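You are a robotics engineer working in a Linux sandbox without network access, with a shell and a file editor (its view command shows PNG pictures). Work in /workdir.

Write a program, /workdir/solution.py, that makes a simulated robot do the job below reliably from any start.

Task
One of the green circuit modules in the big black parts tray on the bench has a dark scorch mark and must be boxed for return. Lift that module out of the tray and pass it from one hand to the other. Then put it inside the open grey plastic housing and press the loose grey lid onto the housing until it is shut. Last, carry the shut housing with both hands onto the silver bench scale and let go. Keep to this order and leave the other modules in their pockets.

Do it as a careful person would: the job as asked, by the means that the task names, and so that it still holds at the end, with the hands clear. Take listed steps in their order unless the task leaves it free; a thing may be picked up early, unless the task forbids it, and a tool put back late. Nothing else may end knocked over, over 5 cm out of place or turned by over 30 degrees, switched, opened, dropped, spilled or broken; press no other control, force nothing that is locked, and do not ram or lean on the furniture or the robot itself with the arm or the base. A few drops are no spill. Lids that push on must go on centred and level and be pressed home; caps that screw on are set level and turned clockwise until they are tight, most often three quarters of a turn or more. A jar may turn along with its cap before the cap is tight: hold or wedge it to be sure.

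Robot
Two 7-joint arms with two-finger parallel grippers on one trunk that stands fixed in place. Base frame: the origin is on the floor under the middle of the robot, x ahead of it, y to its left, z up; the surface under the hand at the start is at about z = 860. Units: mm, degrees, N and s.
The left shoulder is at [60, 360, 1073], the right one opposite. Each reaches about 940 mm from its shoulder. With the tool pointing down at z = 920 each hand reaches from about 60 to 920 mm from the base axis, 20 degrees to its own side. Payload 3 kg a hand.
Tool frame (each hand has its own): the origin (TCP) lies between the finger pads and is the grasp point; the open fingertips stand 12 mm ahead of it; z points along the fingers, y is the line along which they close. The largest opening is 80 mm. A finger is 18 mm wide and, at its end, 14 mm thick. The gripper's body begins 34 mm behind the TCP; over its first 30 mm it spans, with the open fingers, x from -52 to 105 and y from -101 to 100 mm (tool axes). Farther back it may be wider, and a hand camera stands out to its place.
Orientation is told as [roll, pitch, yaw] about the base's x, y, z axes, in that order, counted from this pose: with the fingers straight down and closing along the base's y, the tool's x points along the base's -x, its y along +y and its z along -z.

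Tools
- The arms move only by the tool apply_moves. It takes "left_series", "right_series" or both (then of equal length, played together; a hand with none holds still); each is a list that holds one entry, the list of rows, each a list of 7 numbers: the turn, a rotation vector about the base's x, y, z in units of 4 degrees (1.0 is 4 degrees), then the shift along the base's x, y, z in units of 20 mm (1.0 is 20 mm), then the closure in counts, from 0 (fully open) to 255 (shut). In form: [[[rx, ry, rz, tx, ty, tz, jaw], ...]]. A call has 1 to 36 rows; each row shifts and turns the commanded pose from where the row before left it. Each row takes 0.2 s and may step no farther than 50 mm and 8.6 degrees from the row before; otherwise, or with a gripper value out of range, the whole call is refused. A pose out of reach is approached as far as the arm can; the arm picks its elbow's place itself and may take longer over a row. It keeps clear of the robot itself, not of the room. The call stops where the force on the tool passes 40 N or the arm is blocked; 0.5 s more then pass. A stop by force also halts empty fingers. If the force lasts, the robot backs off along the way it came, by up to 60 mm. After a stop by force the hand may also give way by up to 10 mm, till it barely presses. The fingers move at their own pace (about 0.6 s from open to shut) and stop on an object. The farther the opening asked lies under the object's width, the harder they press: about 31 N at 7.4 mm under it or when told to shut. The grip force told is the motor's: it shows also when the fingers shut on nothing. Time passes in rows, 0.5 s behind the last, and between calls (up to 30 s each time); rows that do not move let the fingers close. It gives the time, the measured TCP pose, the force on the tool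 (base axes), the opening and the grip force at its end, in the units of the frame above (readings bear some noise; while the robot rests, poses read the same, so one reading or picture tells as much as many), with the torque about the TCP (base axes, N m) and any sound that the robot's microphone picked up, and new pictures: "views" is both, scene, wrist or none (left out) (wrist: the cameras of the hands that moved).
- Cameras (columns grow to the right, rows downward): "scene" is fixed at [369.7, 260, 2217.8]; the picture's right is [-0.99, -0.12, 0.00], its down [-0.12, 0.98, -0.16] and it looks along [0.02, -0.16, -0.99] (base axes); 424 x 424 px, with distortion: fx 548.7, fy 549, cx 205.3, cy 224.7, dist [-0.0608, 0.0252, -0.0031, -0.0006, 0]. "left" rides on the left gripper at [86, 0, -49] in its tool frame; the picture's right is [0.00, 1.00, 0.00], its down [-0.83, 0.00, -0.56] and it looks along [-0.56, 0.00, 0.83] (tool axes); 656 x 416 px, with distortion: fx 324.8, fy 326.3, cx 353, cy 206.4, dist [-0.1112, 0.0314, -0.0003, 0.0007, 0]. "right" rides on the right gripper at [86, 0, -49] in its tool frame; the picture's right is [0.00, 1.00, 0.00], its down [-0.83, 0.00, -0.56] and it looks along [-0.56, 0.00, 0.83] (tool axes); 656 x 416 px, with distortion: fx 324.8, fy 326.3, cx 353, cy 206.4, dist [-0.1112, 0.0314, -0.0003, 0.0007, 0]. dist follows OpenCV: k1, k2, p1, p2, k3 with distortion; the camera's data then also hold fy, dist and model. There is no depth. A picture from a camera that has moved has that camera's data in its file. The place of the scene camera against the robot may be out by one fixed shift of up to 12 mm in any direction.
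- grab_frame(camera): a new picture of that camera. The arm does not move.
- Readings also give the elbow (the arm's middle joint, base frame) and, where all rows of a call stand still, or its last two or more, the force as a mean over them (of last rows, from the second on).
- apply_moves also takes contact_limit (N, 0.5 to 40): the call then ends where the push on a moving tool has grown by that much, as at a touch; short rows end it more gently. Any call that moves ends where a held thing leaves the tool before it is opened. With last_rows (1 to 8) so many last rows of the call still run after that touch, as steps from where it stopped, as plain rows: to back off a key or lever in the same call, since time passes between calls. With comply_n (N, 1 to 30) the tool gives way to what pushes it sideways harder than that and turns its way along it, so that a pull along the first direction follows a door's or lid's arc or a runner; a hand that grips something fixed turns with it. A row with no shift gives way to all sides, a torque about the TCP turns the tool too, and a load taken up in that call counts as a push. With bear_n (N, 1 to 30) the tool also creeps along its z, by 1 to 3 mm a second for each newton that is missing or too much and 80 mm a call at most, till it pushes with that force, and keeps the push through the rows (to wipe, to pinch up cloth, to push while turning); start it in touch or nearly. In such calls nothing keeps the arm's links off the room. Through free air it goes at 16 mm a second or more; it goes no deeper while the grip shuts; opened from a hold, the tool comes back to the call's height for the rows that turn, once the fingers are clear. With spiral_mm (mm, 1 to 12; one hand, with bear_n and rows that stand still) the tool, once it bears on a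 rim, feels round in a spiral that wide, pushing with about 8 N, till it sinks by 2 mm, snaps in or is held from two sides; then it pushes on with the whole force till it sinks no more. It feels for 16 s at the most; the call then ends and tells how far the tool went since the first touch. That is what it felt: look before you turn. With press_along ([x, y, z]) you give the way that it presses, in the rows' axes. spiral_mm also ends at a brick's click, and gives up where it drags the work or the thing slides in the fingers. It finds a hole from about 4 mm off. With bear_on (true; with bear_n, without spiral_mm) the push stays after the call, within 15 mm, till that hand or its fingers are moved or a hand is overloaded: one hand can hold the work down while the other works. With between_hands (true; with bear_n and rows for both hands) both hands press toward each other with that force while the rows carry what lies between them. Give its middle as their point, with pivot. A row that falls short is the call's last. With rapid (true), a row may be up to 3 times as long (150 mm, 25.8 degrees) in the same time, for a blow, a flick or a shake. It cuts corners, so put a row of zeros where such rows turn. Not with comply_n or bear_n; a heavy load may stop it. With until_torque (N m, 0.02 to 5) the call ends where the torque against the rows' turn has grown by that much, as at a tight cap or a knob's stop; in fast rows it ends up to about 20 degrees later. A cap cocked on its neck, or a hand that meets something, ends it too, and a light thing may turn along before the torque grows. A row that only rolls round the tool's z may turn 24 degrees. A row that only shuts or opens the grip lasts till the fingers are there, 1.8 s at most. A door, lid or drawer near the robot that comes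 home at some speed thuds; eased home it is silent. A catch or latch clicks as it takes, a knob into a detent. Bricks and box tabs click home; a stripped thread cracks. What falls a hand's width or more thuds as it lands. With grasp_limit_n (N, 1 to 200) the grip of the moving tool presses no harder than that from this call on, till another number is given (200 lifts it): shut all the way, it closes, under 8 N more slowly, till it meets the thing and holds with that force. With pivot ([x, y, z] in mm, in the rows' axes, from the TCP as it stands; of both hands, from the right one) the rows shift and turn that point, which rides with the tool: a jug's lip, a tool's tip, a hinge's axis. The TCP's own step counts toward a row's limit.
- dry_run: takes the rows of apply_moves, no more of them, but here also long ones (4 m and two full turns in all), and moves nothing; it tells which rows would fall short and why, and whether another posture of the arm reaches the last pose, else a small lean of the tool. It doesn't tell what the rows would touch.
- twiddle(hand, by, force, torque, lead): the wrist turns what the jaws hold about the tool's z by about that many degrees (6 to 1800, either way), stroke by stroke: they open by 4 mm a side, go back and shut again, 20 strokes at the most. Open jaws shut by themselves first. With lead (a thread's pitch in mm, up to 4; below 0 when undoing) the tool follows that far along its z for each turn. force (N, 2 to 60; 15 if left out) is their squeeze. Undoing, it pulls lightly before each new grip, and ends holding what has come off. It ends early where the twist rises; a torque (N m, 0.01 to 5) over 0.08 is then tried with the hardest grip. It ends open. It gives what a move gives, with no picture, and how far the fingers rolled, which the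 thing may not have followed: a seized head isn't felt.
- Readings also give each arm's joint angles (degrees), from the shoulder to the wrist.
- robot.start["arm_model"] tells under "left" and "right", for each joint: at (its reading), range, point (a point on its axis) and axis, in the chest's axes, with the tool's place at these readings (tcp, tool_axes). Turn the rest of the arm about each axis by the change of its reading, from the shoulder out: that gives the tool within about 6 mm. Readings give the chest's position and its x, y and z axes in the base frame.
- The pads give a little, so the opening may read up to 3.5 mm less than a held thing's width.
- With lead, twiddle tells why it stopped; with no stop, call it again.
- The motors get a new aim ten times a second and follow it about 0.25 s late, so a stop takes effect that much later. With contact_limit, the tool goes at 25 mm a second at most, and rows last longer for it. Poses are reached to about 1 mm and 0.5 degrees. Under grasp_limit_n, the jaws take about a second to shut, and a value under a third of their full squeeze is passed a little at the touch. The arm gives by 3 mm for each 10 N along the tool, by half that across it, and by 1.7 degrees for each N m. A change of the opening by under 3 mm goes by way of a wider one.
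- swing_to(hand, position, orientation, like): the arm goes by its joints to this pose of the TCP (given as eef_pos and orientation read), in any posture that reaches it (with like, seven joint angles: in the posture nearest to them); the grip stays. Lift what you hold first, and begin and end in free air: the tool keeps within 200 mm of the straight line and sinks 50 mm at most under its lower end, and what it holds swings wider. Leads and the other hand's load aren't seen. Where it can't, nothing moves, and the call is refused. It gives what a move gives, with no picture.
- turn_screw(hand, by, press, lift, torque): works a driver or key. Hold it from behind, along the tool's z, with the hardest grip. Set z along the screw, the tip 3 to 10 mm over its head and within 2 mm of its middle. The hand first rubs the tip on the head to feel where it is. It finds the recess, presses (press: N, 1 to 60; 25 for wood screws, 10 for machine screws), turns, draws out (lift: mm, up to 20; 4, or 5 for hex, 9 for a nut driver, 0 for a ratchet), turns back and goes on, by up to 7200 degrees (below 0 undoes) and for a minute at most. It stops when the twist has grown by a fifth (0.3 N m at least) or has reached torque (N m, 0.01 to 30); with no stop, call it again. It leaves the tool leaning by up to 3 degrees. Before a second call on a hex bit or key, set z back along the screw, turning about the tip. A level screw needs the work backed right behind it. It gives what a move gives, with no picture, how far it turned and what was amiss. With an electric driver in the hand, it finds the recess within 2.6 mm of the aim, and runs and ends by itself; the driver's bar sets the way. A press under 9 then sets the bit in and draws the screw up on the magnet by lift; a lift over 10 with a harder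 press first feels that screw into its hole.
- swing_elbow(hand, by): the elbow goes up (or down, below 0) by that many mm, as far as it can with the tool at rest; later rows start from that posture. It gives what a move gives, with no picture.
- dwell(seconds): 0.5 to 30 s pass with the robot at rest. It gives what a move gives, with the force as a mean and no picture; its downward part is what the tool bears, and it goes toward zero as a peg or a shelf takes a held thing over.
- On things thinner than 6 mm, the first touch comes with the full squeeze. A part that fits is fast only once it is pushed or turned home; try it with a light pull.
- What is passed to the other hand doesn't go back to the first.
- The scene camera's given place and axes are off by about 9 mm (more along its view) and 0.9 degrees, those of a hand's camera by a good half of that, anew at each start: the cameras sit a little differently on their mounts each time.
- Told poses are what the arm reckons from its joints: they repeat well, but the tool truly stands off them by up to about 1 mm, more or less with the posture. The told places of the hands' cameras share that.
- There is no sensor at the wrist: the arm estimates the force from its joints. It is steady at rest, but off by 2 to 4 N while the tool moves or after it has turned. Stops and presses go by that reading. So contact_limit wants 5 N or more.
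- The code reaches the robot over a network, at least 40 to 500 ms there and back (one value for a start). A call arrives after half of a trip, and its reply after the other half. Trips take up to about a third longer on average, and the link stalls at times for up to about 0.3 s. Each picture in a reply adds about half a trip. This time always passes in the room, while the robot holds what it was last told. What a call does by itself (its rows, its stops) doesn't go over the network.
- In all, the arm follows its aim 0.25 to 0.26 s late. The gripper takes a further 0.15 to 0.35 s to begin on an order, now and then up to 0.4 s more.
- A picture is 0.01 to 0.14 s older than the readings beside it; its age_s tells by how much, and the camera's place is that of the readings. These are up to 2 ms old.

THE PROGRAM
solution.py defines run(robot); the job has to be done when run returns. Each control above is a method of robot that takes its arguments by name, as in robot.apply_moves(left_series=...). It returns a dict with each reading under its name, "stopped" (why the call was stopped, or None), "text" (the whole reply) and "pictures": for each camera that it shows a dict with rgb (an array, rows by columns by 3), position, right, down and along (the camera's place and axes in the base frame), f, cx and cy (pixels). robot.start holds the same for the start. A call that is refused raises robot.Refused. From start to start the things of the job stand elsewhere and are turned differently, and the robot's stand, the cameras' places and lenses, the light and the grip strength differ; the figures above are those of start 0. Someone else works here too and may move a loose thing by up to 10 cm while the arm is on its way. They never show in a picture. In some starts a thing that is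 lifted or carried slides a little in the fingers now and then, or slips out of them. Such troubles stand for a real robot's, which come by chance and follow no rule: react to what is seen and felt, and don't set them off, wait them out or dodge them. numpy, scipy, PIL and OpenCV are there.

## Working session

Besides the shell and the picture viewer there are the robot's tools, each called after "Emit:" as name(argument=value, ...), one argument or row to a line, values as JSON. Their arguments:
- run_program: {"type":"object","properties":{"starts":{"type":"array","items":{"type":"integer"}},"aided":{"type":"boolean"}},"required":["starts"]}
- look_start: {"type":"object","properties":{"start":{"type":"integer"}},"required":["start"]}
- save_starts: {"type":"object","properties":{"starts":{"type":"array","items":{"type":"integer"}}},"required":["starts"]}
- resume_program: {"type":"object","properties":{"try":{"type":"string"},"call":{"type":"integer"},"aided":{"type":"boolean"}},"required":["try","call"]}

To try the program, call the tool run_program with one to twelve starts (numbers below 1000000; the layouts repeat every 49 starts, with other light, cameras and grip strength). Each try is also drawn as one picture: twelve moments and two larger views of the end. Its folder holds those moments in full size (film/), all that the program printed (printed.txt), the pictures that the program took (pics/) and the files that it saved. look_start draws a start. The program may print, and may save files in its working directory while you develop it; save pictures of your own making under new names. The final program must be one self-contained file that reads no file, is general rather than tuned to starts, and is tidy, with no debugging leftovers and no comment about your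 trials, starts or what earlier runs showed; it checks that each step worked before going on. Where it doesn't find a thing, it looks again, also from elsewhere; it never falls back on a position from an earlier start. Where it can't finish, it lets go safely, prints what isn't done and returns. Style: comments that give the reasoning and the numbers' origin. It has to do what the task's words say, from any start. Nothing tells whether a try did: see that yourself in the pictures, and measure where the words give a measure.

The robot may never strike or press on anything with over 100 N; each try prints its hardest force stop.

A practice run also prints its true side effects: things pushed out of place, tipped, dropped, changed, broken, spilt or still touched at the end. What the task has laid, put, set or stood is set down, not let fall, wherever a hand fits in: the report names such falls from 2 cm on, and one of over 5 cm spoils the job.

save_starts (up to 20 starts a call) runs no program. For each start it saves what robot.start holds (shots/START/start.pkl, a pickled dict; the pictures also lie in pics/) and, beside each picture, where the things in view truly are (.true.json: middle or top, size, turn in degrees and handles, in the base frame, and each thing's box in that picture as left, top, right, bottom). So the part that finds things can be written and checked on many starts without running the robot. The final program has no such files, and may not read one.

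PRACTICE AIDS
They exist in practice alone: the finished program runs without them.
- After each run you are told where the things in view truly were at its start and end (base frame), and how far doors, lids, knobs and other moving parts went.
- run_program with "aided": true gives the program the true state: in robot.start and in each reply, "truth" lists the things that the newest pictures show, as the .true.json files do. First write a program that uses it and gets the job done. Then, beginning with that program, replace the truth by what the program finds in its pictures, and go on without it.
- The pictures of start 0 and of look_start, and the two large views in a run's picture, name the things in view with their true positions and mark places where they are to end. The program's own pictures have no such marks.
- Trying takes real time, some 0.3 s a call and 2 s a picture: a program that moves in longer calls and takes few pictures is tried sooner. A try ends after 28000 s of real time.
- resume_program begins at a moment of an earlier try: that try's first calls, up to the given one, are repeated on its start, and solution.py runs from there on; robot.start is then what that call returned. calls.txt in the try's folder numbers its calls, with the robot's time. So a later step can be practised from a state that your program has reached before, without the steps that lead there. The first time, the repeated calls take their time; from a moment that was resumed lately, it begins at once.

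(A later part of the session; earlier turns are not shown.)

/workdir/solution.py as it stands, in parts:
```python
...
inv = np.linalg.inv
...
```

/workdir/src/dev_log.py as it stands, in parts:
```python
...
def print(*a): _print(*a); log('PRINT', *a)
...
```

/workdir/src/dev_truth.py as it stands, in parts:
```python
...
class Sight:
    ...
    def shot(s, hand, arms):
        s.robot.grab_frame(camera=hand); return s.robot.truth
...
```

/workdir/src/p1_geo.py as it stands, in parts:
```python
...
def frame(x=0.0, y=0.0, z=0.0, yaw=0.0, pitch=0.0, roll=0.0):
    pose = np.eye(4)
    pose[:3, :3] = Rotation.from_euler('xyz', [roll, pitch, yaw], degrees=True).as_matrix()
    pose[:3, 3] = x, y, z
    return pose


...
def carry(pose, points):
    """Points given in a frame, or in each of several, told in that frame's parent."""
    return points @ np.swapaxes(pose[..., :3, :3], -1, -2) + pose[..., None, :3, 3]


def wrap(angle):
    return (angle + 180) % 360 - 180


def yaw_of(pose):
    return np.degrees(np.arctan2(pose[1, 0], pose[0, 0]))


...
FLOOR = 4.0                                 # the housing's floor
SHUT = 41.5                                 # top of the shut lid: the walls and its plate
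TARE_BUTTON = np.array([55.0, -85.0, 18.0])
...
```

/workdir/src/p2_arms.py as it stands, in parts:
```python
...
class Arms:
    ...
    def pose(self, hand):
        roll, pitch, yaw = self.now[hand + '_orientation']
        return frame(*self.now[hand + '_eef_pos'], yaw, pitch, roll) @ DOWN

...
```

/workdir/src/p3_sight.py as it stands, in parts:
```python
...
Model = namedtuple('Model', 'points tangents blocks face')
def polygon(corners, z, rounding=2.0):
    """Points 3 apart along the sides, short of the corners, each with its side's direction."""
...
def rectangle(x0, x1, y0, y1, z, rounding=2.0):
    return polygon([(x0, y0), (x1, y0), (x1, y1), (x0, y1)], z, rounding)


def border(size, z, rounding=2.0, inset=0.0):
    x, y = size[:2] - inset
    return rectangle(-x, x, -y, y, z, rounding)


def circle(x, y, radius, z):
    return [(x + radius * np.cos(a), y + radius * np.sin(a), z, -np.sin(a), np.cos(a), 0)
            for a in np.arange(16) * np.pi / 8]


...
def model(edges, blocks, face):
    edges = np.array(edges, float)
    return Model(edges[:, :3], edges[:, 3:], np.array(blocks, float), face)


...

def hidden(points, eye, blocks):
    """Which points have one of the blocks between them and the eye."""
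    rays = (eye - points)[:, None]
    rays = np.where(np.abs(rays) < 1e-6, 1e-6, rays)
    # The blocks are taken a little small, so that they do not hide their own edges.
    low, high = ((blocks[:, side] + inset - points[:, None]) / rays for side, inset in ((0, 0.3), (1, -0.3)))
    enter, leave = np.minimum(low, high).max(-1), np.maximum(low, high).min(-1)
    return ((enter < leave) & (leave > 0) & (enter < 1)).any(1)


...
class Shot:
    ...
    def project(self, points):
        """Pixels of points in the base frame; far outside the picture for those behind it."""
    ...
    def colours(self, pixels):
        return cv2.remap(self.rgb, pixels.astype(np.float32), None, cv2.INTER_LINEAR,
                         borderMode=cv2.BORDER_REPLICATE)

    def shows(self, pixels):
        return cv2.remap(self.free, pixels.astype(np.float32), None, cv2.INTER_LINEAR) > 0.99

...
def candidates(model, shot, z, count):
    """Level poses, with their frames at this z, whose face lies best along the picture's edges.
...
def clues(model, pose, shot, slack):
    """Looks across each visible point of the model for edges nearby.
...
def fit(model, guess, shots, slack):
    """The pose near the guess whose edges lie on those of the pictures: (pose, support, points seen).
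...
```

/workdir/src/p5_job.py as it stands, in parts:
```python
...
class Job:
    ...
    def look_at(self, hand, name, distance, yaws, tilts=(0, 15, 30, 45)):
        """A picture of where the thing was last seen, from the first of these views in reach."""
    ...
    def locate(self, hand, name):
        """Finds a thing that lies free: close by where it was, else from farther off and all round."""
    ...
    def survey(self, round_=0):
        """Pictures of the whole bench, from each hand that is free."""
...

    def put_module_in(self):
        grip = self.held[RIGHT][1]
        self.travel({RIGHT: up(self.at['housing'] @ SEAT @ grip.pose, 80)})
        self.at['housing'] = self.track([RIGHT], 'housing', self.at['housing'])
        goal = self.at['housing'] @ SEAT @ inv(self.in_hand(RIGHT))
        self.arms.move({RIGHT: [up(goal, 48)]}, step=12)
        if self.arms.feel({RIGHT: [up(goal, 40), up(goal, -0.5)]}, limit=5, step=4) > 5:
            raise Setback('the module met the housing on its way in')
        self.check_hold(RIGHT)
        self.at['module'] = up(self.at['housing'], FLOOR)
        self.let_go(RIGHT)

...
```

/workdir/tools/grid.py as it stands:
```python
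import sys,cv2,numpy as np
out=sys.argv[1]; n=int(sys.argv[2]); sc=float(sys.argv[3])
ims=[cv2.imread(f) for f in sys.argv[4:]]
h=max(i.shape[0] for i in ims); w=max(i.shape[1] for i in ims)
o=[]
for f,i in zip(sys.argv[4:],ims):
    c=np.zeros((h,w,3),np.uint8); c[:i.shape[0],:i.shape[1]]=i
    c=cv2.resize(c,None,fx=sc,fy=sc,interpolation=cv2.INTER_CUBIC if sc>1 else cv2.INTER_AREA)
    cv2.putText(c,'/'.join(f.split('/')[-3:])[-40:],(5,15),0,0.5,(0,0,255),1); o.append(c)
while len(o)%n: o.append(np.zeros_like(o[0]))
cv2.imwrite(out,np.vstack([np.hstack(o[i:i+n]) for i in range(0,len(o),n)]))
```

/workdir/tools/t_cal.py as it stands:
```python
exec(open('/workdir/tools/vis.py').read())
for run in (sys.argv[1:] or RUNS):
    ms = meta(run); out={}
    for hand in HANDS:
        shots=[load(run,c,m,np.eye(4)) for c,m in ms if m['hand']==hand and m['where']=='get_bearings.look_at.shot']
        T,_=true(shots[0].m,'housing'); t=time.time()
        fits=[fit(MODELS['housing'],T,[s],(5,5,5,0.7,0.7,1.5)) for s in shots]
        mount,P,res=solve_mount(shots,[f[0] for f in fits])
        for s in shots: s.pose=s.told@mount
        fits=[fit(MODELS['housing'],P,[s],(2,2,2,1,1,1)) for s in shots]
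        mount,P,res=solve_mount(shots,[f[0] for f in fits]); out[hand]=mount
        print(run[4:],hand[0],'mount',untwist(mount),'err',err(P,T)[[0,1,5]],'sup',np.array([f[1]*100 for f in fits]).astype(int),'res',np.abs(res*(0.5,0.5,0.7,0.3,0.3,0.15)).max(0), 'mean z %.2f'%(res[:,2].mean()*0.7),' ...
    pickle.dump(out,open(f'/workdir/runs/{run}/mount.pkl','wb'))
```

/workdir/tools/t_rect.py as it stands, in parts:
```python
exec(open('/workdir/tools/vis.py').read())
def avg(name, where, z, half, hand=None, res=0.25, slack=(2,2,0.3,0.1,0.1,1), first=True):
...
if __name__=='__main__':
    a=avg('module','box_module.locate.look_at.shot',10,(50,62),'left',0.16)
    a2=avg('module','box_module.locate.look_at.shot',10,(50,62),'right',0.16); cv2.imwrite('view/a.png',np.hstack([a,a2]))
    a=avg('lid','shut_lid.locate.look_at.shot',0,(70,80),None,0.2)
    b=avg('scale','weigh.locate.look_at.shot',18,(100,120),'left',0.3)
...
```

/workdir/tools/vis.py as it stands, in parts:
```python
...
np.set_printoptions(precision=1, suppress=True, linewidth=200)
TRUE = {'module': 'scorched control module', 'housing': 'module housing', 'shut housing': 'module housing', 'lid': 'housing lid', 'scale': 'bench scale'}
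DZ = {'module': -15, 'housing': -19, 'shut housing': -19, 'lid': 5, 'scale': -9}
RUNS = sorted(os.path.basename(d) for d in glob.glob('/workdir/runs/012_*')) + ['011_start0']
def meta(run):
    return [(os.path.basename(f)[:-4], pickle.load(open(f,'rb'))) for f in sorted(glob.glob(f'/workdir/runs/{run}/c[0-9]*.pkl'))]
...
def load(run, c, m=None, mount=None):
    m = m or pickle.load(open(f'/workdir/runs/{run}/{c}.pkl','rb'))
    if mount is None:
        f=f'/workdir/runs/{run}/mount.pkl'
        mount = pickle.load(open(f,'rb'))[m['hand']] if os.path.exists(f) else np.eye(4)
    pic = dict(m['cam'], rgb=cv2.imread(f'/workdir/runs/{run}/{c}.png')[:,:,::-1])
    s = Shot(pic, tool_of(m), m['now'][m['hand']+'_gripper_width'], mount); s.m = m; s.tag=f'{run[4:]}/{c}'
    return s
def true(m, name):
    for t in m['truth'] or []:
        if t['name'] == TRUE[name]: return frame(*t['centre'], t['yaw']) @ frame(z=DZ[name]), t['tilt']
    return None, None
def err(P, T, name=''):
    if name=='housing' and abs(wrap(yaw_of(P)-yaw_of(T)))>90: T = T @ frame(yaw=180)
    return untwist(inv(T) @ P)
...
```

View /workdir/view/a.png

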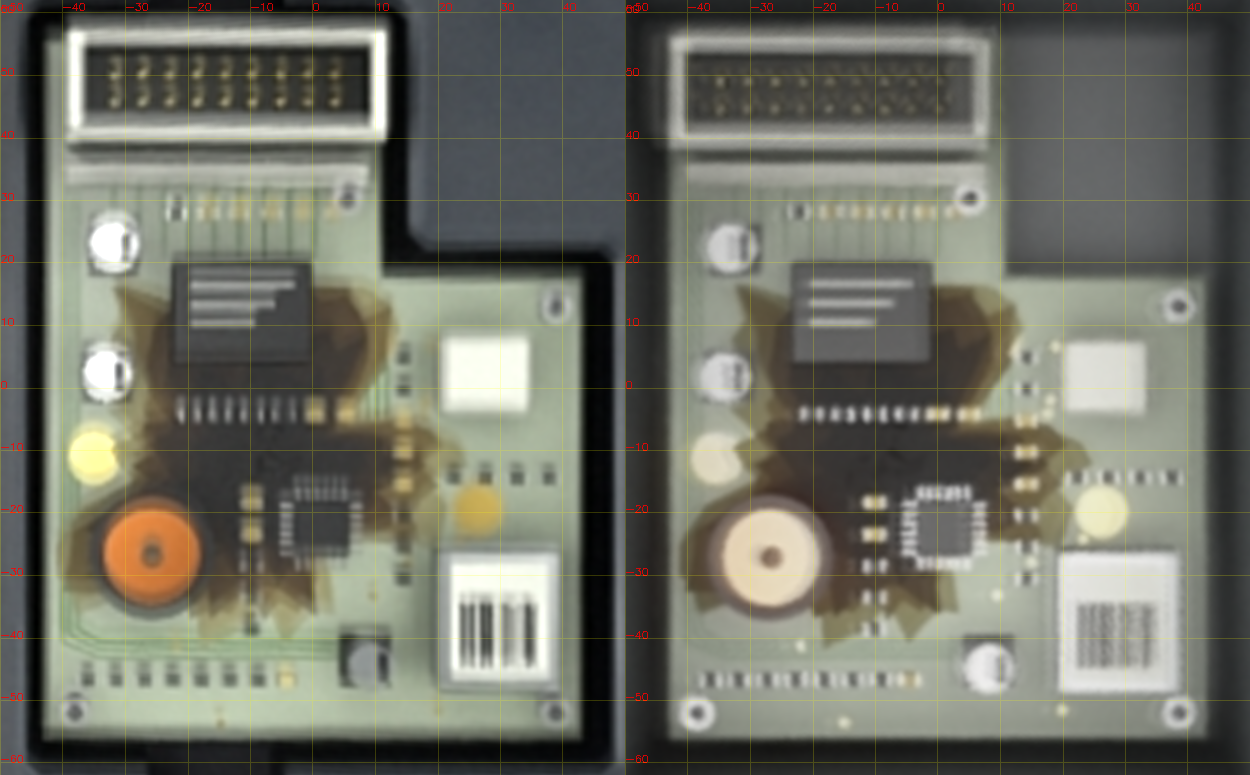

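View /workdir/view/b.png

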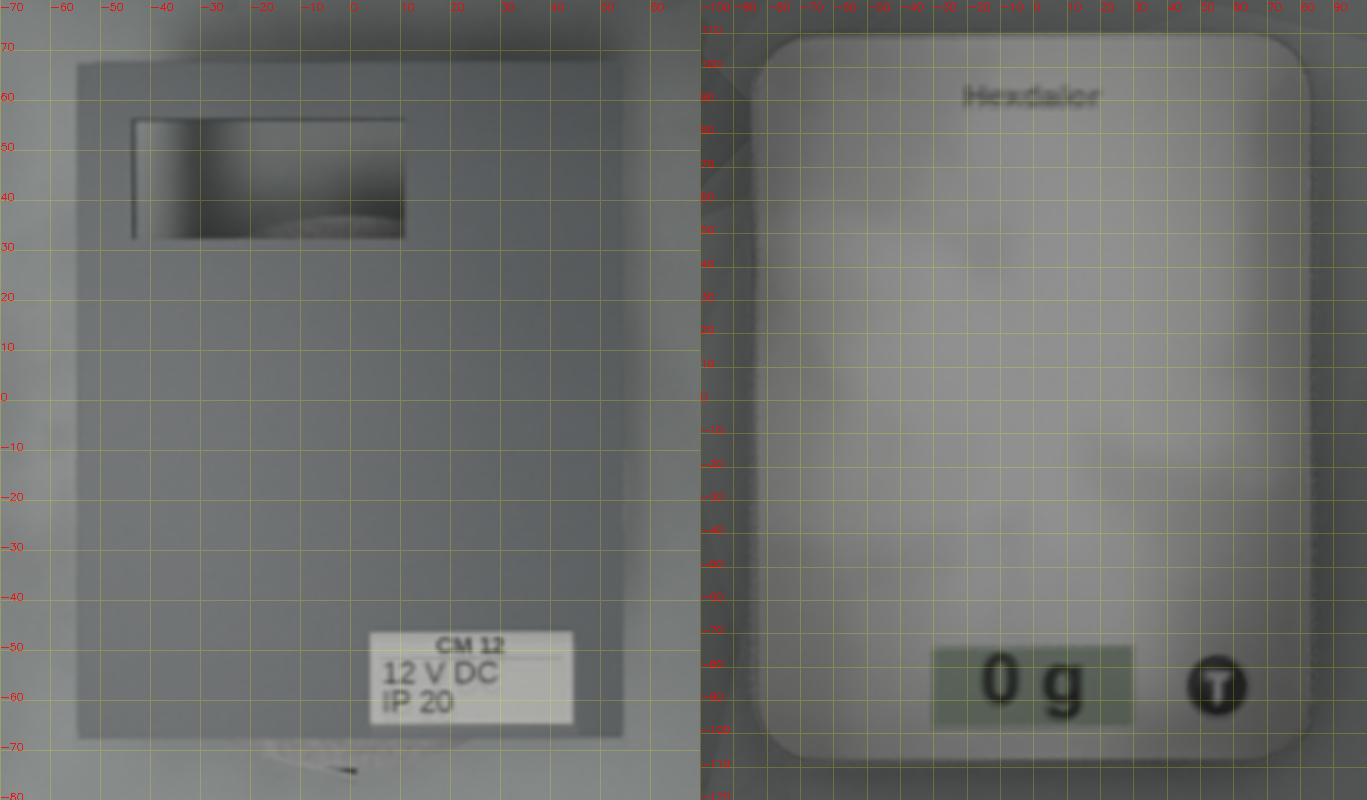

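```bash
cd /workdir; cat > tools/t_dim.py <<'E'
exec(open('/workdir/tools/vis.py').read())
np.set_printoptions(precision=2)
SPEC={
'module':([('slabA',[-43,43,-56,18,10]),('can',[19,38,-47.5,-26,15]),('blk',[20,33,-4,7,14]),('chip',[-23,-1,4,20,13]),('con',[-38,8,34.5,51.5,30]),('conin',[-36,6,36.5,49.5,30]),('ind',[-26,-26,7.5,18])],),
'lid':([('top',[-54.5,54.5,-67.5,67.5,0]),('bot',[-54.5,54.5,-67.5,67.5,-10]),('win',[-43.5,11,32.3,56.3,0]),('lab',[4,44.5,-64.7,-46.3,0])],),
'housing':([('top',[-51,51,-64,64,38]),('in',[-47.5,47.5,-60.5,60.5,38]),('bot',[-51,51,-64,64,0])],),
'shut housing':([('top',[-54.5,54.5,-67.5,67.5,41.5]),('bot',[-54.5,54.5,-67.5,67.5,31.5]),('win',[-43.5,11,32.3,56.3,41.5]),('lab',[4,44.5,-64.7,-46.3,41.5]),('foot',[-51,51,-64,64,0])],),
'scale':([('top',[-83,83,-108.5,108.5,18]),('bot',[-85,85,-110,110,0]),('disp',[-30,30,-98,-74,18]),('but',[55,-85,9,20])],),
}
name=sys.argv[1]; rings=[(n,np.array(v,float)) for n,v in SPEC[name][0]]
def edges(n,v):
    if n=='slabA':
        B=[(v[0],v[2]),(v[1],v[2]),(v[1],v[3]),(11,v[3]),(11,56),(v[0],56)]
        return np.array(polygon(B,v[4]))
    if len(v)==4: return np.array(circle(*v))
    r={'housing':7,'scale':20}.get(name,2) if n in('top','in','bot') else 7 if n=='foot' else 2
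    return np.array(rectangle(*v,r))
B=MODELS[name].blocks.copy()
if name in('lid','shut housing'): B[0,0,:2]=-54.3,-67.3; B[0,1,:2]=54.3,67.3; B[0,1,2]-=1.5
if name=='scale': B[0,0,:2]=-83,-108; B[0,1,:2]=83,108; B[0,1,2]-=2
if name=='module': B[:2,1,2]-=1; B[0,1,1]=17.5; B[1,1,0]=10.5; B[2,1,2]-=1.5
views=[]
for run in RUNS:
    for c,m in meta(run):
        T,tl=true(m,name); w=m['where']
        if T is None or tl or 'survey' in w: continue
        L,_=true(m,'lid'); H,_=true(m,'housing')
        shut = L is not None and H is not None and np.linalg.norm(L[:2,3]-H[:2,3])<3 and L[2,3]-H[2,3]<42.6
        if name=='housing' and (w.startswith('weigh') or 'shut_lid' in w or 'put_module' in w): continue
        if name=='shut housing':
            if not shut or abs(H[2,3]-860)>0.6: continue
            if abs(wrap(yaw_of(L)-yaw_of(T)))>90: T=T@frame(yaw=180)
        if name=='lid' and abs(T[2,3]-918)>0.6: continue
        if name=='module' and not (abs(T[2,3]-909)<0.6 or (abs(T[2,3]-864)<0.6 and 'box_module.locate' in w)): continue
        if name=='scale' and 'weigh.track' in w: continue
        s=load(run,c,m); uv=s.project(T[None,:3,3])
        if not s.shows(uv[None])[0,0] or np.linalg.norm(T[:3,3]-s.pose[:3,3])>330: continue
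        views.append([s,T])
print(len(views),'views')
for it in range(3):
    M=model(np.vstack([edges(*r) for r in rings]),B,0)
    for v in views: v[1:]=[fit(M,v[1],[v[0]],(2,2,0.05,0.03,0.03,1))[0]]
    for n,v in rings:
        A=[];b=[];w=[];tot=0
        for s,P in views:
            E=edges(n,v); m1=model(E,B,0)
            pix=s.project(carry(P,m1.points)); ah=s.project(carry(P,m1.points+.5*m1.tangents))-pix
            keep=s.shows(pix[None])[0]&(np.linalg.norm(ah,axis=1)>0.1)&~hidden(m1.points,(inv(P)@s.pose)[:3,3],B)
            if not keep.any(): continue
            r,o,st=clues(m1,P,s,np.ones(6)*1e-3)
            ac=(ah/np.linalg.norm(ah,axis=1)[:,None])[:,::-1]*(1,-1)
            J=[]
            for k in range(len(v)):
                v2=v.copy(); v2[k]+=1e-3; E2=edges(n,v2)
                if len(E2)!=len(E): v2[k]-=2e-3; E2=edges(n,v2); sg=-1
                else: sg=1
                J.append(sg*((s.project(carry(P,E2[:,:3]))-pix)*ac).sum(1)[keep]/1e-3)
            ww=st*np.exp(-.5*(o/(2.0,1.4,1.0)[it])**2); k=ww.argmax(1); i=np.arange(len(k))
            A.append(np.array(J).T); b.append(o[i,k]); w.append(ww[i,k])
        if not A: continue
        A=np.vstack(A);b=np.concatenate(b);w=np.concatenate(w)
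        d=np.linalg.solve((A.T*w)@A+np.eye(len(v))*1,(A.T*w)@b); v+=d
        if it==2: print(n,v,'step',d,'support %.2f'%w.mean(),len(w))
E
for n in housing lid "shut housing"; do python3 tools/t_dim.py "$n"; done & for n in module scale; do python3 tools/t_dim.py $n > /tmp/o_$n; done; wait; cat /tmp/o_module /tmp/o_scale
```

```text
178 views
top [-50.9   50.92 -63.73  63.81  38.1 ] step [-0.02  0.02  0.02 -0.01  0.02] support 0.79 23772
in [-47.71  47.78 -60.76  60.69  37.81] step [-0.01  0.02 -0.02  0.01 -0.04] support 0.87 22371
bot [-50.34  49.63 -63.31  63.37  -0.64] step [-0.14 -0.05  0.11 -0.11 -0.09] support 0.40 250
83 views
top [-54.31  54.5  -67.39  67.38   0.25] step [ 0.03 -0.02  0.01 -0.05  0.04] support 0.83 9420
bot [-54.88  54.39 -67.86  68.02 -10.5 ] step [-0.14 -0.12 -0.07  0.24  0.17] support 0.83 3780
win [-43.21  11.06  32.26  56.29   0.26] step [ 0.02 -0.01 -0.02 -0.    0.06] support 0.80 3204
lab [  3.99  44.47 -64.44 -46.08   0.47] step [-0.11 -0.07  0.03  0.03  0.1 ] support 0.89 2154
29 views
top [-54.61  54.43 -67.56  67.42  41.46] step [ 0.04 -0.02  0.04 -0.03  0.01] support 0.75 4000
bot [-55.19  55.13 -68.2   68.07  30.77] step [-0.62  0.52 -0.68  0.55  0.66] support 0.58 1179
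win [-43.08  10.82  32.42  56.07  41.63] step [-0.    0.03 -0.02 -0.02 -0.03] support 0.88 1269
lab [  3.86  44.36 -64.58 -46.12  41.7 ] step [ 0.04 -0.01  0.04  0.05  0.08] support 0.88 919
foot [-50.54  50.61 -63.72  63.74   0.63] step [ 0.39 -0.39  0.37 -0.38 -0.5 ] support 0.68 1104
59 views
slabA [-42.69  43.18 -56.28  17.71   9.7 ] step [ 0.04  0.03 -0.01 -0.01 -0.04] support 0.85 6411
can [ 18.89  37.8  -47.63 -25.8   14.81] step [ 0.04  0.03 -0.02 -0.01 -0.04] support 0.85 1150
blk [19.68 32.85 -3.63  7.35 14.71] step [ 0.04 -0.08  0.02  0.    0.17] support 0.80 724
chip [-23.14  -1.     4.23  20.24  13.19] step [-0.04 -0.01  0.02 -0.01  0.01] support 0.84 1341
con [-38.73   7.33  34.44  52.11  30.1 ] step [-0.22 -0.01 -0.15  0.07  0.16] support 0.68 1963
conin [-36.54   5.17  35.91  49.86  30.4 ] step [-0.14 -0.03 -0.04  0.09 -0.03] support 0.86 1750
ind [-25.86 -25.89   7.39  17.59] step [ 0.06  0.03 -0.01 -0.17] support 0.67 908
41 views
top [ -83.35   83.43 -108.21  108.54   18.55] step [-0.04  0.05  0.05 -0.06  0.05] support 0.78 6235
bot [ -84.36   85.01 -109.26  110.01   -1.61] step [ 0.13  0.    0.17  0.   -0.29] support 0.63 1278
disp [-29.97  29.92 -97.85 -74.02  18.82] step [-0.02 -0.04 -0.04 -0.02 -0.04] support 0.64 1856
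but [ 54.85 -85.63   8.94  20.39] step [-0.04 -0.01 -0.01  0.05] support 0.92 398/workdir/tools/t_dim.py:51: RuntimeWarning: invalid value encountered in divide
  ac=(ah/np.linalg.norm(ah,axis=1)[:,None])[:,::-1]*(1,-1)
```

```bash
cd /workdir; python3 - <<'E'
import re
s=open('src/p3_sight.py').read()
a=s.index("def border("); b=s.index("def hidden(")
s=s[:a]+'''def border(half_x, half_y, z, rounding=2.0):
    return rectangle(-half_x, half_x, -half_y, half_y, z, rounding)


def circle(x, y, radius, z):
    return [(x + radius * np.cos(a), y + radius * np.sin(a), z, -np.sin(a), np.cos(a), 0)
            for a in np.arange(16) * np.pi / 8]


def model(edges, blocks, face):
    """Blocks are given as x0, x1, y0, y1, z0, z1."""
    edges, blocks = np.array(edges, float), np.array(blocks, float)
    return Model(edges[:, :3], edges[:, 3:], blocks.reshape(-1, 3, 2).swapaxes(1, 2), face)


def lid_model(top, edges=(), blocks=()):
    """Plate, skirt, window and label."""
    return model([*border(54.5, 67.5, top), *border(54.5, 67.5, top - 10.3, 4), *edges,
                  *rectangle(-43.2, 11, 32.3, 56.2, top), *rectangle(4, 44.4, -64.5, -46.1, top)],
                 [(-54.5, 54.5, -67.5, 67.5, top - 10.3, top), *blocks], top)


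BOARD = [(-43, -56), (43, -56), (43, 18), (11, 18), (11, 56), (-43, 56)]
# What stands on the board: connector, shielding can, white block, large chip.
COMPONENTS = [(-38.6, 7.3, 34.3, 52, 10, 30), (19, 37.8, -47.6, -25.8, 10, 15),
              (19.7, 32.8, -3.6, 7.3, 10, 15), (-23.1, -1, 4.2, 20.2, 10, 13.4)]
MODELS = {
    'housing': model(border(50.9, 63.8, 38, 7) + border(47.7, 60.7, 38, 5) + border(50.7, 63.7, 0, 7),
                     [(-50.9, -47.7, -63.8, 63.8, 0, 38), (47.7, 50.9, -63.8, 63.8, 0, 38),
                      (-50.9, 50.9, -63.8, -60.7, 0, 38), (-50.9, 50.9, 60.7, 63.8, 0, 38),
                      (-50.9, 50.9, -63.8, 63.8, 0, FLOOR)], 38),
    'lid': lid_model(0),
    'shut housing': lid_model(SHUT, border(50.7, 63.7, 0, 7), [(-50.9, 50.9, -63.8, 63.8, 0, 38)]),
    'scale': model(border(83.4, 108.4, 18.5, 18) + border(84.7, 109.6, 0, 20)
                   + rectangle(-30, 30, -98, -74, 18.5) + circle(*TARE_BUTTON[:2], 9, 18.5),
                   [(-83.4, 83.4, -108.4, 108.4, 0, 18.5), (-84.7, 84.7, -109.6, 109.6, 0, 16)], 18.5),
    'module': model(polygon(BOARD, 10) + polygon(BOARD, 0) + rectangle(-36.5, 5.2, 36.1, 49.9, 30)
                    + [row for *sides, _, top in COMPONENTS for row in rectangle(*sides, top)]
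                    + circle(-26, -26, 7.4, 17.8),
                    [(-43, 43, -56, 18, 0, 10), (-43, 11, -56, 56, 0, 10), (-34, -18, -34, -18, 10, 17.8),
                     *COMPONENTS], 10)}


'''+s[b:]
s+='''

def scorch(pose, shot):
    """The share of a module's bare board that is far darker than its clean parts."""
    grid = np.array([(x, y, 10.5) for x in range(-40, 41, 3) for y in range(-52, 31, 3) if x < 9 or y < 16], float)
    grid = grid[~hidden(grid, (inv(pose) @ shot.pose)[:3, 3], MODELS['module'].blocks)]
    pixels = shot.project(carry(pose, grid))[None]
    green = shot.colours(pixels)[shot.shows(pixels), 1]
    return np.mean(green < 0.62 * np.percentile(green, 80)) if len(green) > 150 else 0.0
'''
open('src/p3_sight.py','w').write(s)
E
sed -i 's/^TARE_BUTTON = .*/TARE_BUTTON = np.array([55.0, -85.5, 18.0])/' src/p1_geo.py
python3 tools/t_cal.py | awk '{print}' | cut -c1-170 | head -8
cat > tools/t_find.py <<'E'
exec(open('/workdir/tools/vis.py').read())
Z={'housing':860,'scale':860,'lid':918,'module':909}
for run in (sys.argv[1:] or RUNS):
    ms=[(c,m) for c,m in meta(run) if m['where']=='get_bearings.survey.shot']
    shots=[load(run,c,m,np.eye(4)) for c,m in ms]
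    for name in Z:
        T=[t for t in (true(m,name)[0] for c,m in ms) if t is not None][0]; out=''; t0=time.time()
        for s in shots:
            for k,C in enumerate(candidates(MODELS[name],s,Z[name],8 if name=='module' else 4)):
                P,q,n=fit(MODELS[name],C,[s],(4,4,5,0.7,0.7,2.5))
                e=err(P,T,name); ok=np.linalg.norm(e[:2])<16 and abs(e[5])<4
                if ok or q>0.4: out+=f" {s.m['hand'][0]}{k}{'*' if ok else ''}:{q:.2f}/{n}"+(f"/s{scorch(P,s):.2f}" if name=='module' else '')
        print(run[4:],name,out,'%.1fs'%(time.time()-t0))
E
python3 tools/t_find.py
```

```text
start1 l mount [ 0.6  1.6 -0.9  0.2 -0.3 -0. ] err [-0.7 -0.5  0. ] sup [78 79 76 77] res [0.4 0.4 1.2 0.3 0.3 0.1] mean z -0.10 0.8s
start1 r mount [-0.7  3.6  0.1 -0.3  0.   0. ] err [-0.5 -0.4 -0. ] sup [83 83 77 85] res [0.4 0.2 1.  0.2 0.5 0. ] mean z -0.09 0.7s
start18 l mount [ 0.1 -0.9  1.7  0.1 -0.2 -0.4] err [-0.8 -0.4 -0.7] sup [67 83 83 85] res [0.2 0.6 1.5 0.4 0.1 0.1] mean z -0.36 0.7s
start18 r mount [ 0.4  0.9 -1.  -0.2  0.  -0. ] err [-1.2 -0.2 -0.5] sup [73 84 80 83] res [0.3 0.2 0.9 0.3 0.6 0.2] mean z 0.17 0.7s
start20 l mount [ 0.5  1.4 -7.7 -0.1  0.2  0. ] err [-0.7  0.6 -0.6] sup [80 86 83 84] res [0.1 0.2 1.1 0.5 0.3 0.1] mean z -0.23 0.7s
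start20 r mount [-3.5  0.2 -6.  -0.2 -0.4  0.1] err [-0.9  0.4  0.3] sup [78 75 85 86] res [0.2 0.3 0.9 0.4 0.3 0.1] mean z 0.08 0.7s
start21 l mount [ 1.9 -2.2  5.3 -0.1  0.1 -0.1] err [-0.4  1.2  0.5] sup [78 89 86 86] res [0.3 0.4 0.5 0.4 0.1 0.1] mean z -0.08 0.7s
start21 r mount [-1.6  0.4 -2.   0.1  0.4 -0.3] err [0.4 0.6 0.5] sup [83 82 82 87] res [0.4 0.2 1.4 0.5 0.3 0.1] mean z -0.15 0.7s
start1 housing  l0*:0.71/338 r0*:0.75/338 r1:0.42/308 r2:0.42/308 1.7s
start1 scale  l0*:0.61/382 l1:0.53/210 r0*:0.72/302 r1:0.53/283 1.6s
start1 lid  l0:0.42/321 l2:0.55/161 r0*:0.70/321 r1:0.43/321 r2:0.42/278 r3*:0.44/321 1.4s
start1 module  r0:0.42/333/s0.14 r1:0.41/320/s0.53 2.2s
start18 housing  l0*:0.67/338 l1:0.53/258 l2:0.56/338 r0*:0.88/308 r1:0.51/308 r2:0.50/294 r3:0.44/338 1.4s
start18 scale  l0*:0.60/382 l1:0.51/333 l2:0.49/347 l3:0.45/316 r1:0.44/338 r2:0.44/338 r3:0.51/296 1.6s
start18 lid  l0:0.42/321 l2:0.44/260 l3:0.53/321 r0*:0.74/287 r2:0.60/321 r3:0.65/242 1.4s
start18 module  l2:0.43/325/s0.07 l3:0.42/321/s0.14 l4*:0.63/253/s0.33 r0:0.74/317/s0.07 r1:0.44/333/s0.13 r2:0.45/288/s0.02 r3:0.51/321/s0.31 r4:0.45/333/s0.18 r5:0.75/234/s0.09 r7:0.44/228/s0.32 2.2s
start20 housing  l0*:0.86/308 l1:0.56/308 l2:0.59/338 l3:0.63/235 r0*:0.68/308 r1:0.44/338 r2:0.49/338 r3:0.47/308 1.1s
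start20 scale  l0*:0.72/338 l1:0.47/338 l2:0.50/338 l3:0.60/319 r0*:0.80/338 r1:0.55/322 r3:0.48/325 1.5s
start20 lid  l0:0.53/287 l1:0.62/278 l2*:0.86/287 l3:0.45/239 r0*:0.73/244 r1:0.45/278 r3:0.45/321 1.2s
start20 module  l0:0.46/316/s0.21 l1:0.43/316/s0.16 l2:0.50/326/s0.15 l3:0.45/275/s0.17 l4*:0.69/274/s0.40 l5:0.50/281/s0.18 l7:0.48/320/s0.15 r0:0.71/333/s0.04 r1:0.71/309/s0.06 r2:0.45/308/s0.08 r3:0.40/316/s0.14 r6:0.42/319/s0.31 1.9s
start21 housing  l0*:0.82/338 l1*:0.52/338 l2:0.59/338 l3:0.48/338 r0*:0.81/308 r1:0.55/338 r2:0.53/338 r3:0.56/236 1.5s
start21 scale  l0*:0.76/382 l1:0.55/320 l2:0.54/318 r0:0.45/278 r1:0.62/269 r2:0.68/234 1.4s
start21 lid  l0:0.48/275 l1:0.43/321 l2:0.48/321 l3:0.53/303 r0*:0.77/287 r2:0.60/321 1.3s
start21 module  l1:0.45/322/s0.06 l2:0.42/323/s0.08 l3:0.41/323/s0.07 l4:0.44/268/s0.47 l6:0.41/309/s0.49 r0:0.73/331/s0.09 r1:0.43/306/s0.05 r2:0.43/322/s0.01 r3:0.78/230/s0.08 r4:0.42/286/s0.62 r6:0.55/280/s0.33 r7:0.42/340/s0.18 1.9s
start24 housing  l0*:0.80/338 l1:0.49/276 l2:0.48/338 r0*:0.64/308 r1*:0.42/308 r2:0.53/308 r3:0.60/329 1.4s
start24 scale  l0*:0.64/382 l1:0.49/325 l2:0.44/348 l3:0.42/322 r0:0.58/305 r1:0.53/338 r2:0.44/278 r3:0.56/304 1.4s
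start24 lid  l1*:0.85/288 l2:0.46/321 l3:0.42/229 r0*:0.79/244 r2:0.51/287 r3:0.55/276 1.3s
start24 module  l2:0.42/326/s0.06 l3*:0.65/283/s0.49 r0:0.72/333/s0.05 r1:0.45/321/s0.01 r2:0.70/319/s0.06 r4:0.48/332/s0.11 r5:0.45/316/s0.02 r6:0.48/319/s0.31 r7:0.42/319/s0.32 2.0s
start28 housing  l0*:0.82/338 l1:0.47/338 l2:0.42/338 l3:0.50/338 r0*:0.69/300 r1:0.56/338 r2:0.53/338 r3:0.45/338 1.5s
start28 scale  l0*:0.66/338 l1:0.62/346 l2:0.53/314 l3:0.60/332 r0:0.62/338 r1:0.55/338 1.4s
start28 lid  l1:0.47/321 l2:0.51/314 l3:0.50/321 r0:0.46/278 r1:0.59/321 r2*:0.66/287 r3:0.48/321 1.0s
start28 module  l0:0.41/333/s0.14 l1:0.42/312/s0.21 l2:0.41/322/s0.06 l3:0.46/321/s0.14 l5:0.42/269/s0.38 l7*:0.62/261/s0.31 r0:0.74/322/s0.05 r1:0.46/321/s0.01 r2:0.71/333/s0.05 r3:0.45/300/s0.08 r4:0.52/333/s0.17 r6:0.49/332/s0.13 r7:0.41/332/s0.29 1.9s
start36 housing  l0*:0.77/300 l2:0.46/264 l3:0.49/254 r0*:0.64/338 r1:0.61/308 r2:0.41/246 r3:0.49/338 1.2s
start36 scale  l0*:0.74/338 l1:0.53/318 l2:0.53/317 l3:0.47/318 r0:0.55/338 r1:0.49/338 r2:0.55/306 r3:0.49/329 1.2s
start36 lid  l0:0.43/278 l1:0.48/268 l2:0.47/321 l3:0.56/244 r0*:0.68/287 r2:0.56/278 r3:0.50/287 1.0s
start36 module  l0:0.41/304/s0.06 l2*:0.67/298/s0.32 l6:0.49/313/s0.55 l7:0.48/225/s0.42 r0:0.70/316/s0.03 r2:0.42/321/s0.28 r3:0.51/224/s0.02 r6:0.46/307/s0.40 1.6s
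start4 housing  l0*:0.66/338 l3:0.51/338 r0*:0.80/338 r1*:0.57/338 r2:0.53/338 r3:0.47/338 1.0s
start4 scale  l0*:0.75/278 l1:0.49/315 l2:0.55/292 r2:0.48/382 1.1s
start4 lid  l0:0.45/321 l3:0.45/321 r0*:0.78/321 r1:0.52/321 r2:0.55/321 r3:0.52/300 1.0s
start4 module  l2:0.41/323/s0.07 r0:0.75/332/s0.10 r1:0.42/321/s0.01 r3:0.53/320/s0.34 r5:0.56/321/s0.45 r7:0.77/198/s0.09 1.6s
start40 housing  l0*:0.82/300 l1:0.48/308 l2:0.45/338 l3:0.65/191 r0*:0.69/338 r1:0.61/338 r2:0.50/338 r3:0.45/338 1.2s
start40 scale  l0*:0.76/322 l1:0.53/338 l2:0.54/338 l3:0.57/338 r0:0.52/278 r1:0.45/338 r2:0.53/328 r3:0.52/283 1.2s
start40 lid  l0:0.55/278 l1:0.43/278 l2*:0.85/287 l3:0.47/287 r0:0.42/321 r1:0.56/321 r2*:0.68/244 r3:0.53/307 1.0s
start40 module  l0*:0.70/316/s0.30 l1:0.43/304/s0.17 l2:0.45/255/s0.03 l3:0.49/321/s0.46 l4:0.42/320/s0.09 l5:0.62/230/s0.10 r0:0.69/331/s0.05 r1:0.68/322/s0.10 r3:0.41/317/s0.27 r4:0.65/223/s0.09 r5:0.53/251/s0.32 1.6s
start46 housing  l0*:0.87/308 l1:0.41/299 l2:0.45/284 l3:0.46/300 r0*:0.70/338 r1:0.47/338 r2:0.45/308 r3:0.51/308 1.4s
start46 scale  l0*:0.76/278 l1:0.53/323 l2:0.48/319 l3:0.45/309 r0:0.53/322 r1:0.55/322 r2:0.52/329 r3:0.54/338 1.2s
start46 lid  l1:0.50/271 l2:0.51/321 l3:0.47/237 r0*:0.76/287 r2:0.40/321 r3:0.47/278 1.0s
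start46 module  l0:0.46/333/s0.16 l1*:0.66/297/s0.34 l2:0.48/321/s0.11 l4:0.46/325/s0.07 l5:0.43/321/s0.17 l6:0.61/185/s0.49 r0:0.69/316/s0.05 r1:0.45/316/s0.11 r2:0.71/260/s0.07 r3:0.41/319/s0.25 r4:0.44/284/s0.07 r5:0.41/332/s0.29 r6:0.46/321/s0.31 1.5s
start47 housing  l0*:0.86/338 l1:0.59/300 l2:0.54/282 l3:0.56/260 r0*:0.75/338 r1:0.40/338 r2:0.54/308 r3:0.41/308 1.3s
start47 scale  l0*:0.68/382 l1:0.57/328 l2:0.47/308 l3:0.48/321 r0:0.49/322 r1:0.60/338 r2:0.58/338 r3:0.54/338 1.3s
start47 lid  l0:0.52/321 l1:0.56/220 l2:0.57/276 l3:0.49/282 r0*:0.69/287 r1:0.40/321 r2:0.46/242 r3:0.46/321 1.4s
start47 module  l0:0.48/339/s0.00 l1:0.49/325/s0.09 l2*:0.67/288/s0.37 l3:0.48/281/s0.02 l4:0.47/325/s0.06 l5:0.42/283/s0.36 l7:0.57/232/s0.52 r0:0.71/316/s0.05 r1:0.75/294/s0.09 r2:0.43/300/s0.23 r3:0.46/245/s0.01 r5:0.46/321/s0.30 r6:0.43/311/s0.26 r7:0.40/315/s0.09 1.7s
start5 housing  l0*:0.83/338 l1:0.46/338 r0*:0.69/338 r1:0.51/338 r2:0.42/338 1.2s
start5 scale  l0*:0.71/338 l2:0.44/333 r0*:0.66/338 r2:0.47/313 1.2s
start5 lid  l0:0.45/321 l1:0.49/276 l2:0.49/321 l3:0.55/321 r1:0.51/321 r2:0.55/321 r3*:0.49/321 1.1s
start5 module  l1:0.44/321/s0.09 l4:0.45/235/s0.57 r0:0.75/332/s0.04 r1:0.44/319/s0.02 r2:0.46/322/s0.03 r3:0.45/321/s0.43 r4:0.43/320/s0.24 1.7s
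start0 housing  l0*:0.79/308 l3:0.43/338 r0*:0.83/308 r1:0.54/308 r2:0.54/308 r3:0.54/264 1.2s
start0 scale  l0*:0.91/278 l1:0.53/336 l2:0.56/332 l3:0.41/325 r0*:0.65/325 r1:0.57/329 r2:0.62/338 r3:0.61/338 1.3s
start0 lid  l0:0.46/287 l1:0.43/287 l3:0.48/262 r0*:0.74/287 r1:0.43/287 r2:0.42/278 r3:0.50/278 1.0s
start0 module  l1:0.42/306/s0.12 l2:0.41/321/s0.12 l3:0.42/226/s0.47 r1:0.44/306/s0.04 r2:0.79/222/s0.07 r3:0.70/271/s0.11 r4:0.40/315/s0.18 1.6s
```

```bash
cd /workdir; rm -f view/a.png; python3 tools/grid.py view/a.png 3 0.8 runs/012_start5/c00{3,4}.png runs/012_start28/c004.png runs/012_start21/c003.png runs/012_start40/c00{3,4}.png; python3 - <<'E'
exec(open('/workdir/tools/vis.py').read())
np.set_printoptions(precision=2)
# colour of bench, board margin, tray
for run in RUNS:
    out=''
    for c,m in meta(run):
        if m['where'] in('get_bearings.survey.shot','box_module.locate.look_at.shot') and m['hand']=='left':
            s=load(run,c,m); T,_=true(m,'module')
            px=s.rgb[s.free>0]; g=px.mean(1); b=np.median(px[(g>np.percentile(g,60))&(g<np.percentile(g,90))],0)
            if 'survey' in m['where']: wb=b/b[1]; out+=f' bench {b.astype(int)}'
            if T is None: continue
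            pts=np.array([(x,-52.5,10) for x in range(-30,31,3)]+[(x,13,10) for x in range(18,34,3)],float)
            uv=s.project(carry(T,pts))[None]
            if s.shows(uv).all():
                col=np.median(s.colours(uv)[0],0); tr=np.median(s.colours(s.project(carry(T,np.array([(30,40,17.),(0,90,17),(-20,95,17)])))[None])[0],0)
                out+=f' | {c} board {int(col[1])} {(col/col[1]/wb)[[0,2]]} tray {int(tr[1])} {(tr/tr[1]/wb)[[0,2]]}'
    print(run[4:],out[:210])
E
```

```text
start1  bench [212 215 206] | c026 board 147 [0.98 0.88] tray 71 [0.96 1.08]
start18  bench [191 202 204] | c053 board 145 [0.99 0.88] tray 66 [0.97 1.08] | c070 board 160 [1.   0.88] tray 73 [0.99 1.08]
start20  bench [180 188 187] | c038 board 142 [0.98 0.88] tray 61 [0.93 1.09]
start21  bench [212 220 221] | c053 board 154 [0.98 0.88] tray 77 [0.97 1.09]
start24  bench [191 203 207] | c038 board 155 [0.97 0.88] tray 69 [0.97 1.08]
start28  bench [176 182 180] | c026 board 153 [0.98 0.88] tray 69 [0.97 1.08]
start36  bench [197 201 194] | c038 board 141 [0.97 0.87] tray 74 [1.   1.09] | c056 board 141 [0.97 0.87] tray 77 [0.98 1.08]
start4  bench [197 203 199] | c038 board 143 [0.97 0.88] tray 77 [0.97 1.07]
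start40  bench [171 175 168] | c003 board 142 [0.99 0.91] tray 65 [0.97 1.05] | c026 board 140 [0.98 0.88] tray 71 [0.95 1.03]
start46  bench [224 234 230] | c038 board 180 [0.99 0.88] tray 81 [0.98 1.07]
start47  bench [185 189 184] | c003 board 168 [0.97 0.88] tray 70 [0.98 1.06] | c042 board 160 [0.98 0.86] tray 68 [0.98 1.06]
start5  bench [174 181 178] | c054 board 144 [0.98 0.88] tray 72 [0.98 1.09]
start0  bench [186 200 204] | c038 board 133 [0.98 0.88] tray 67 [0.98 1.1 ]
```

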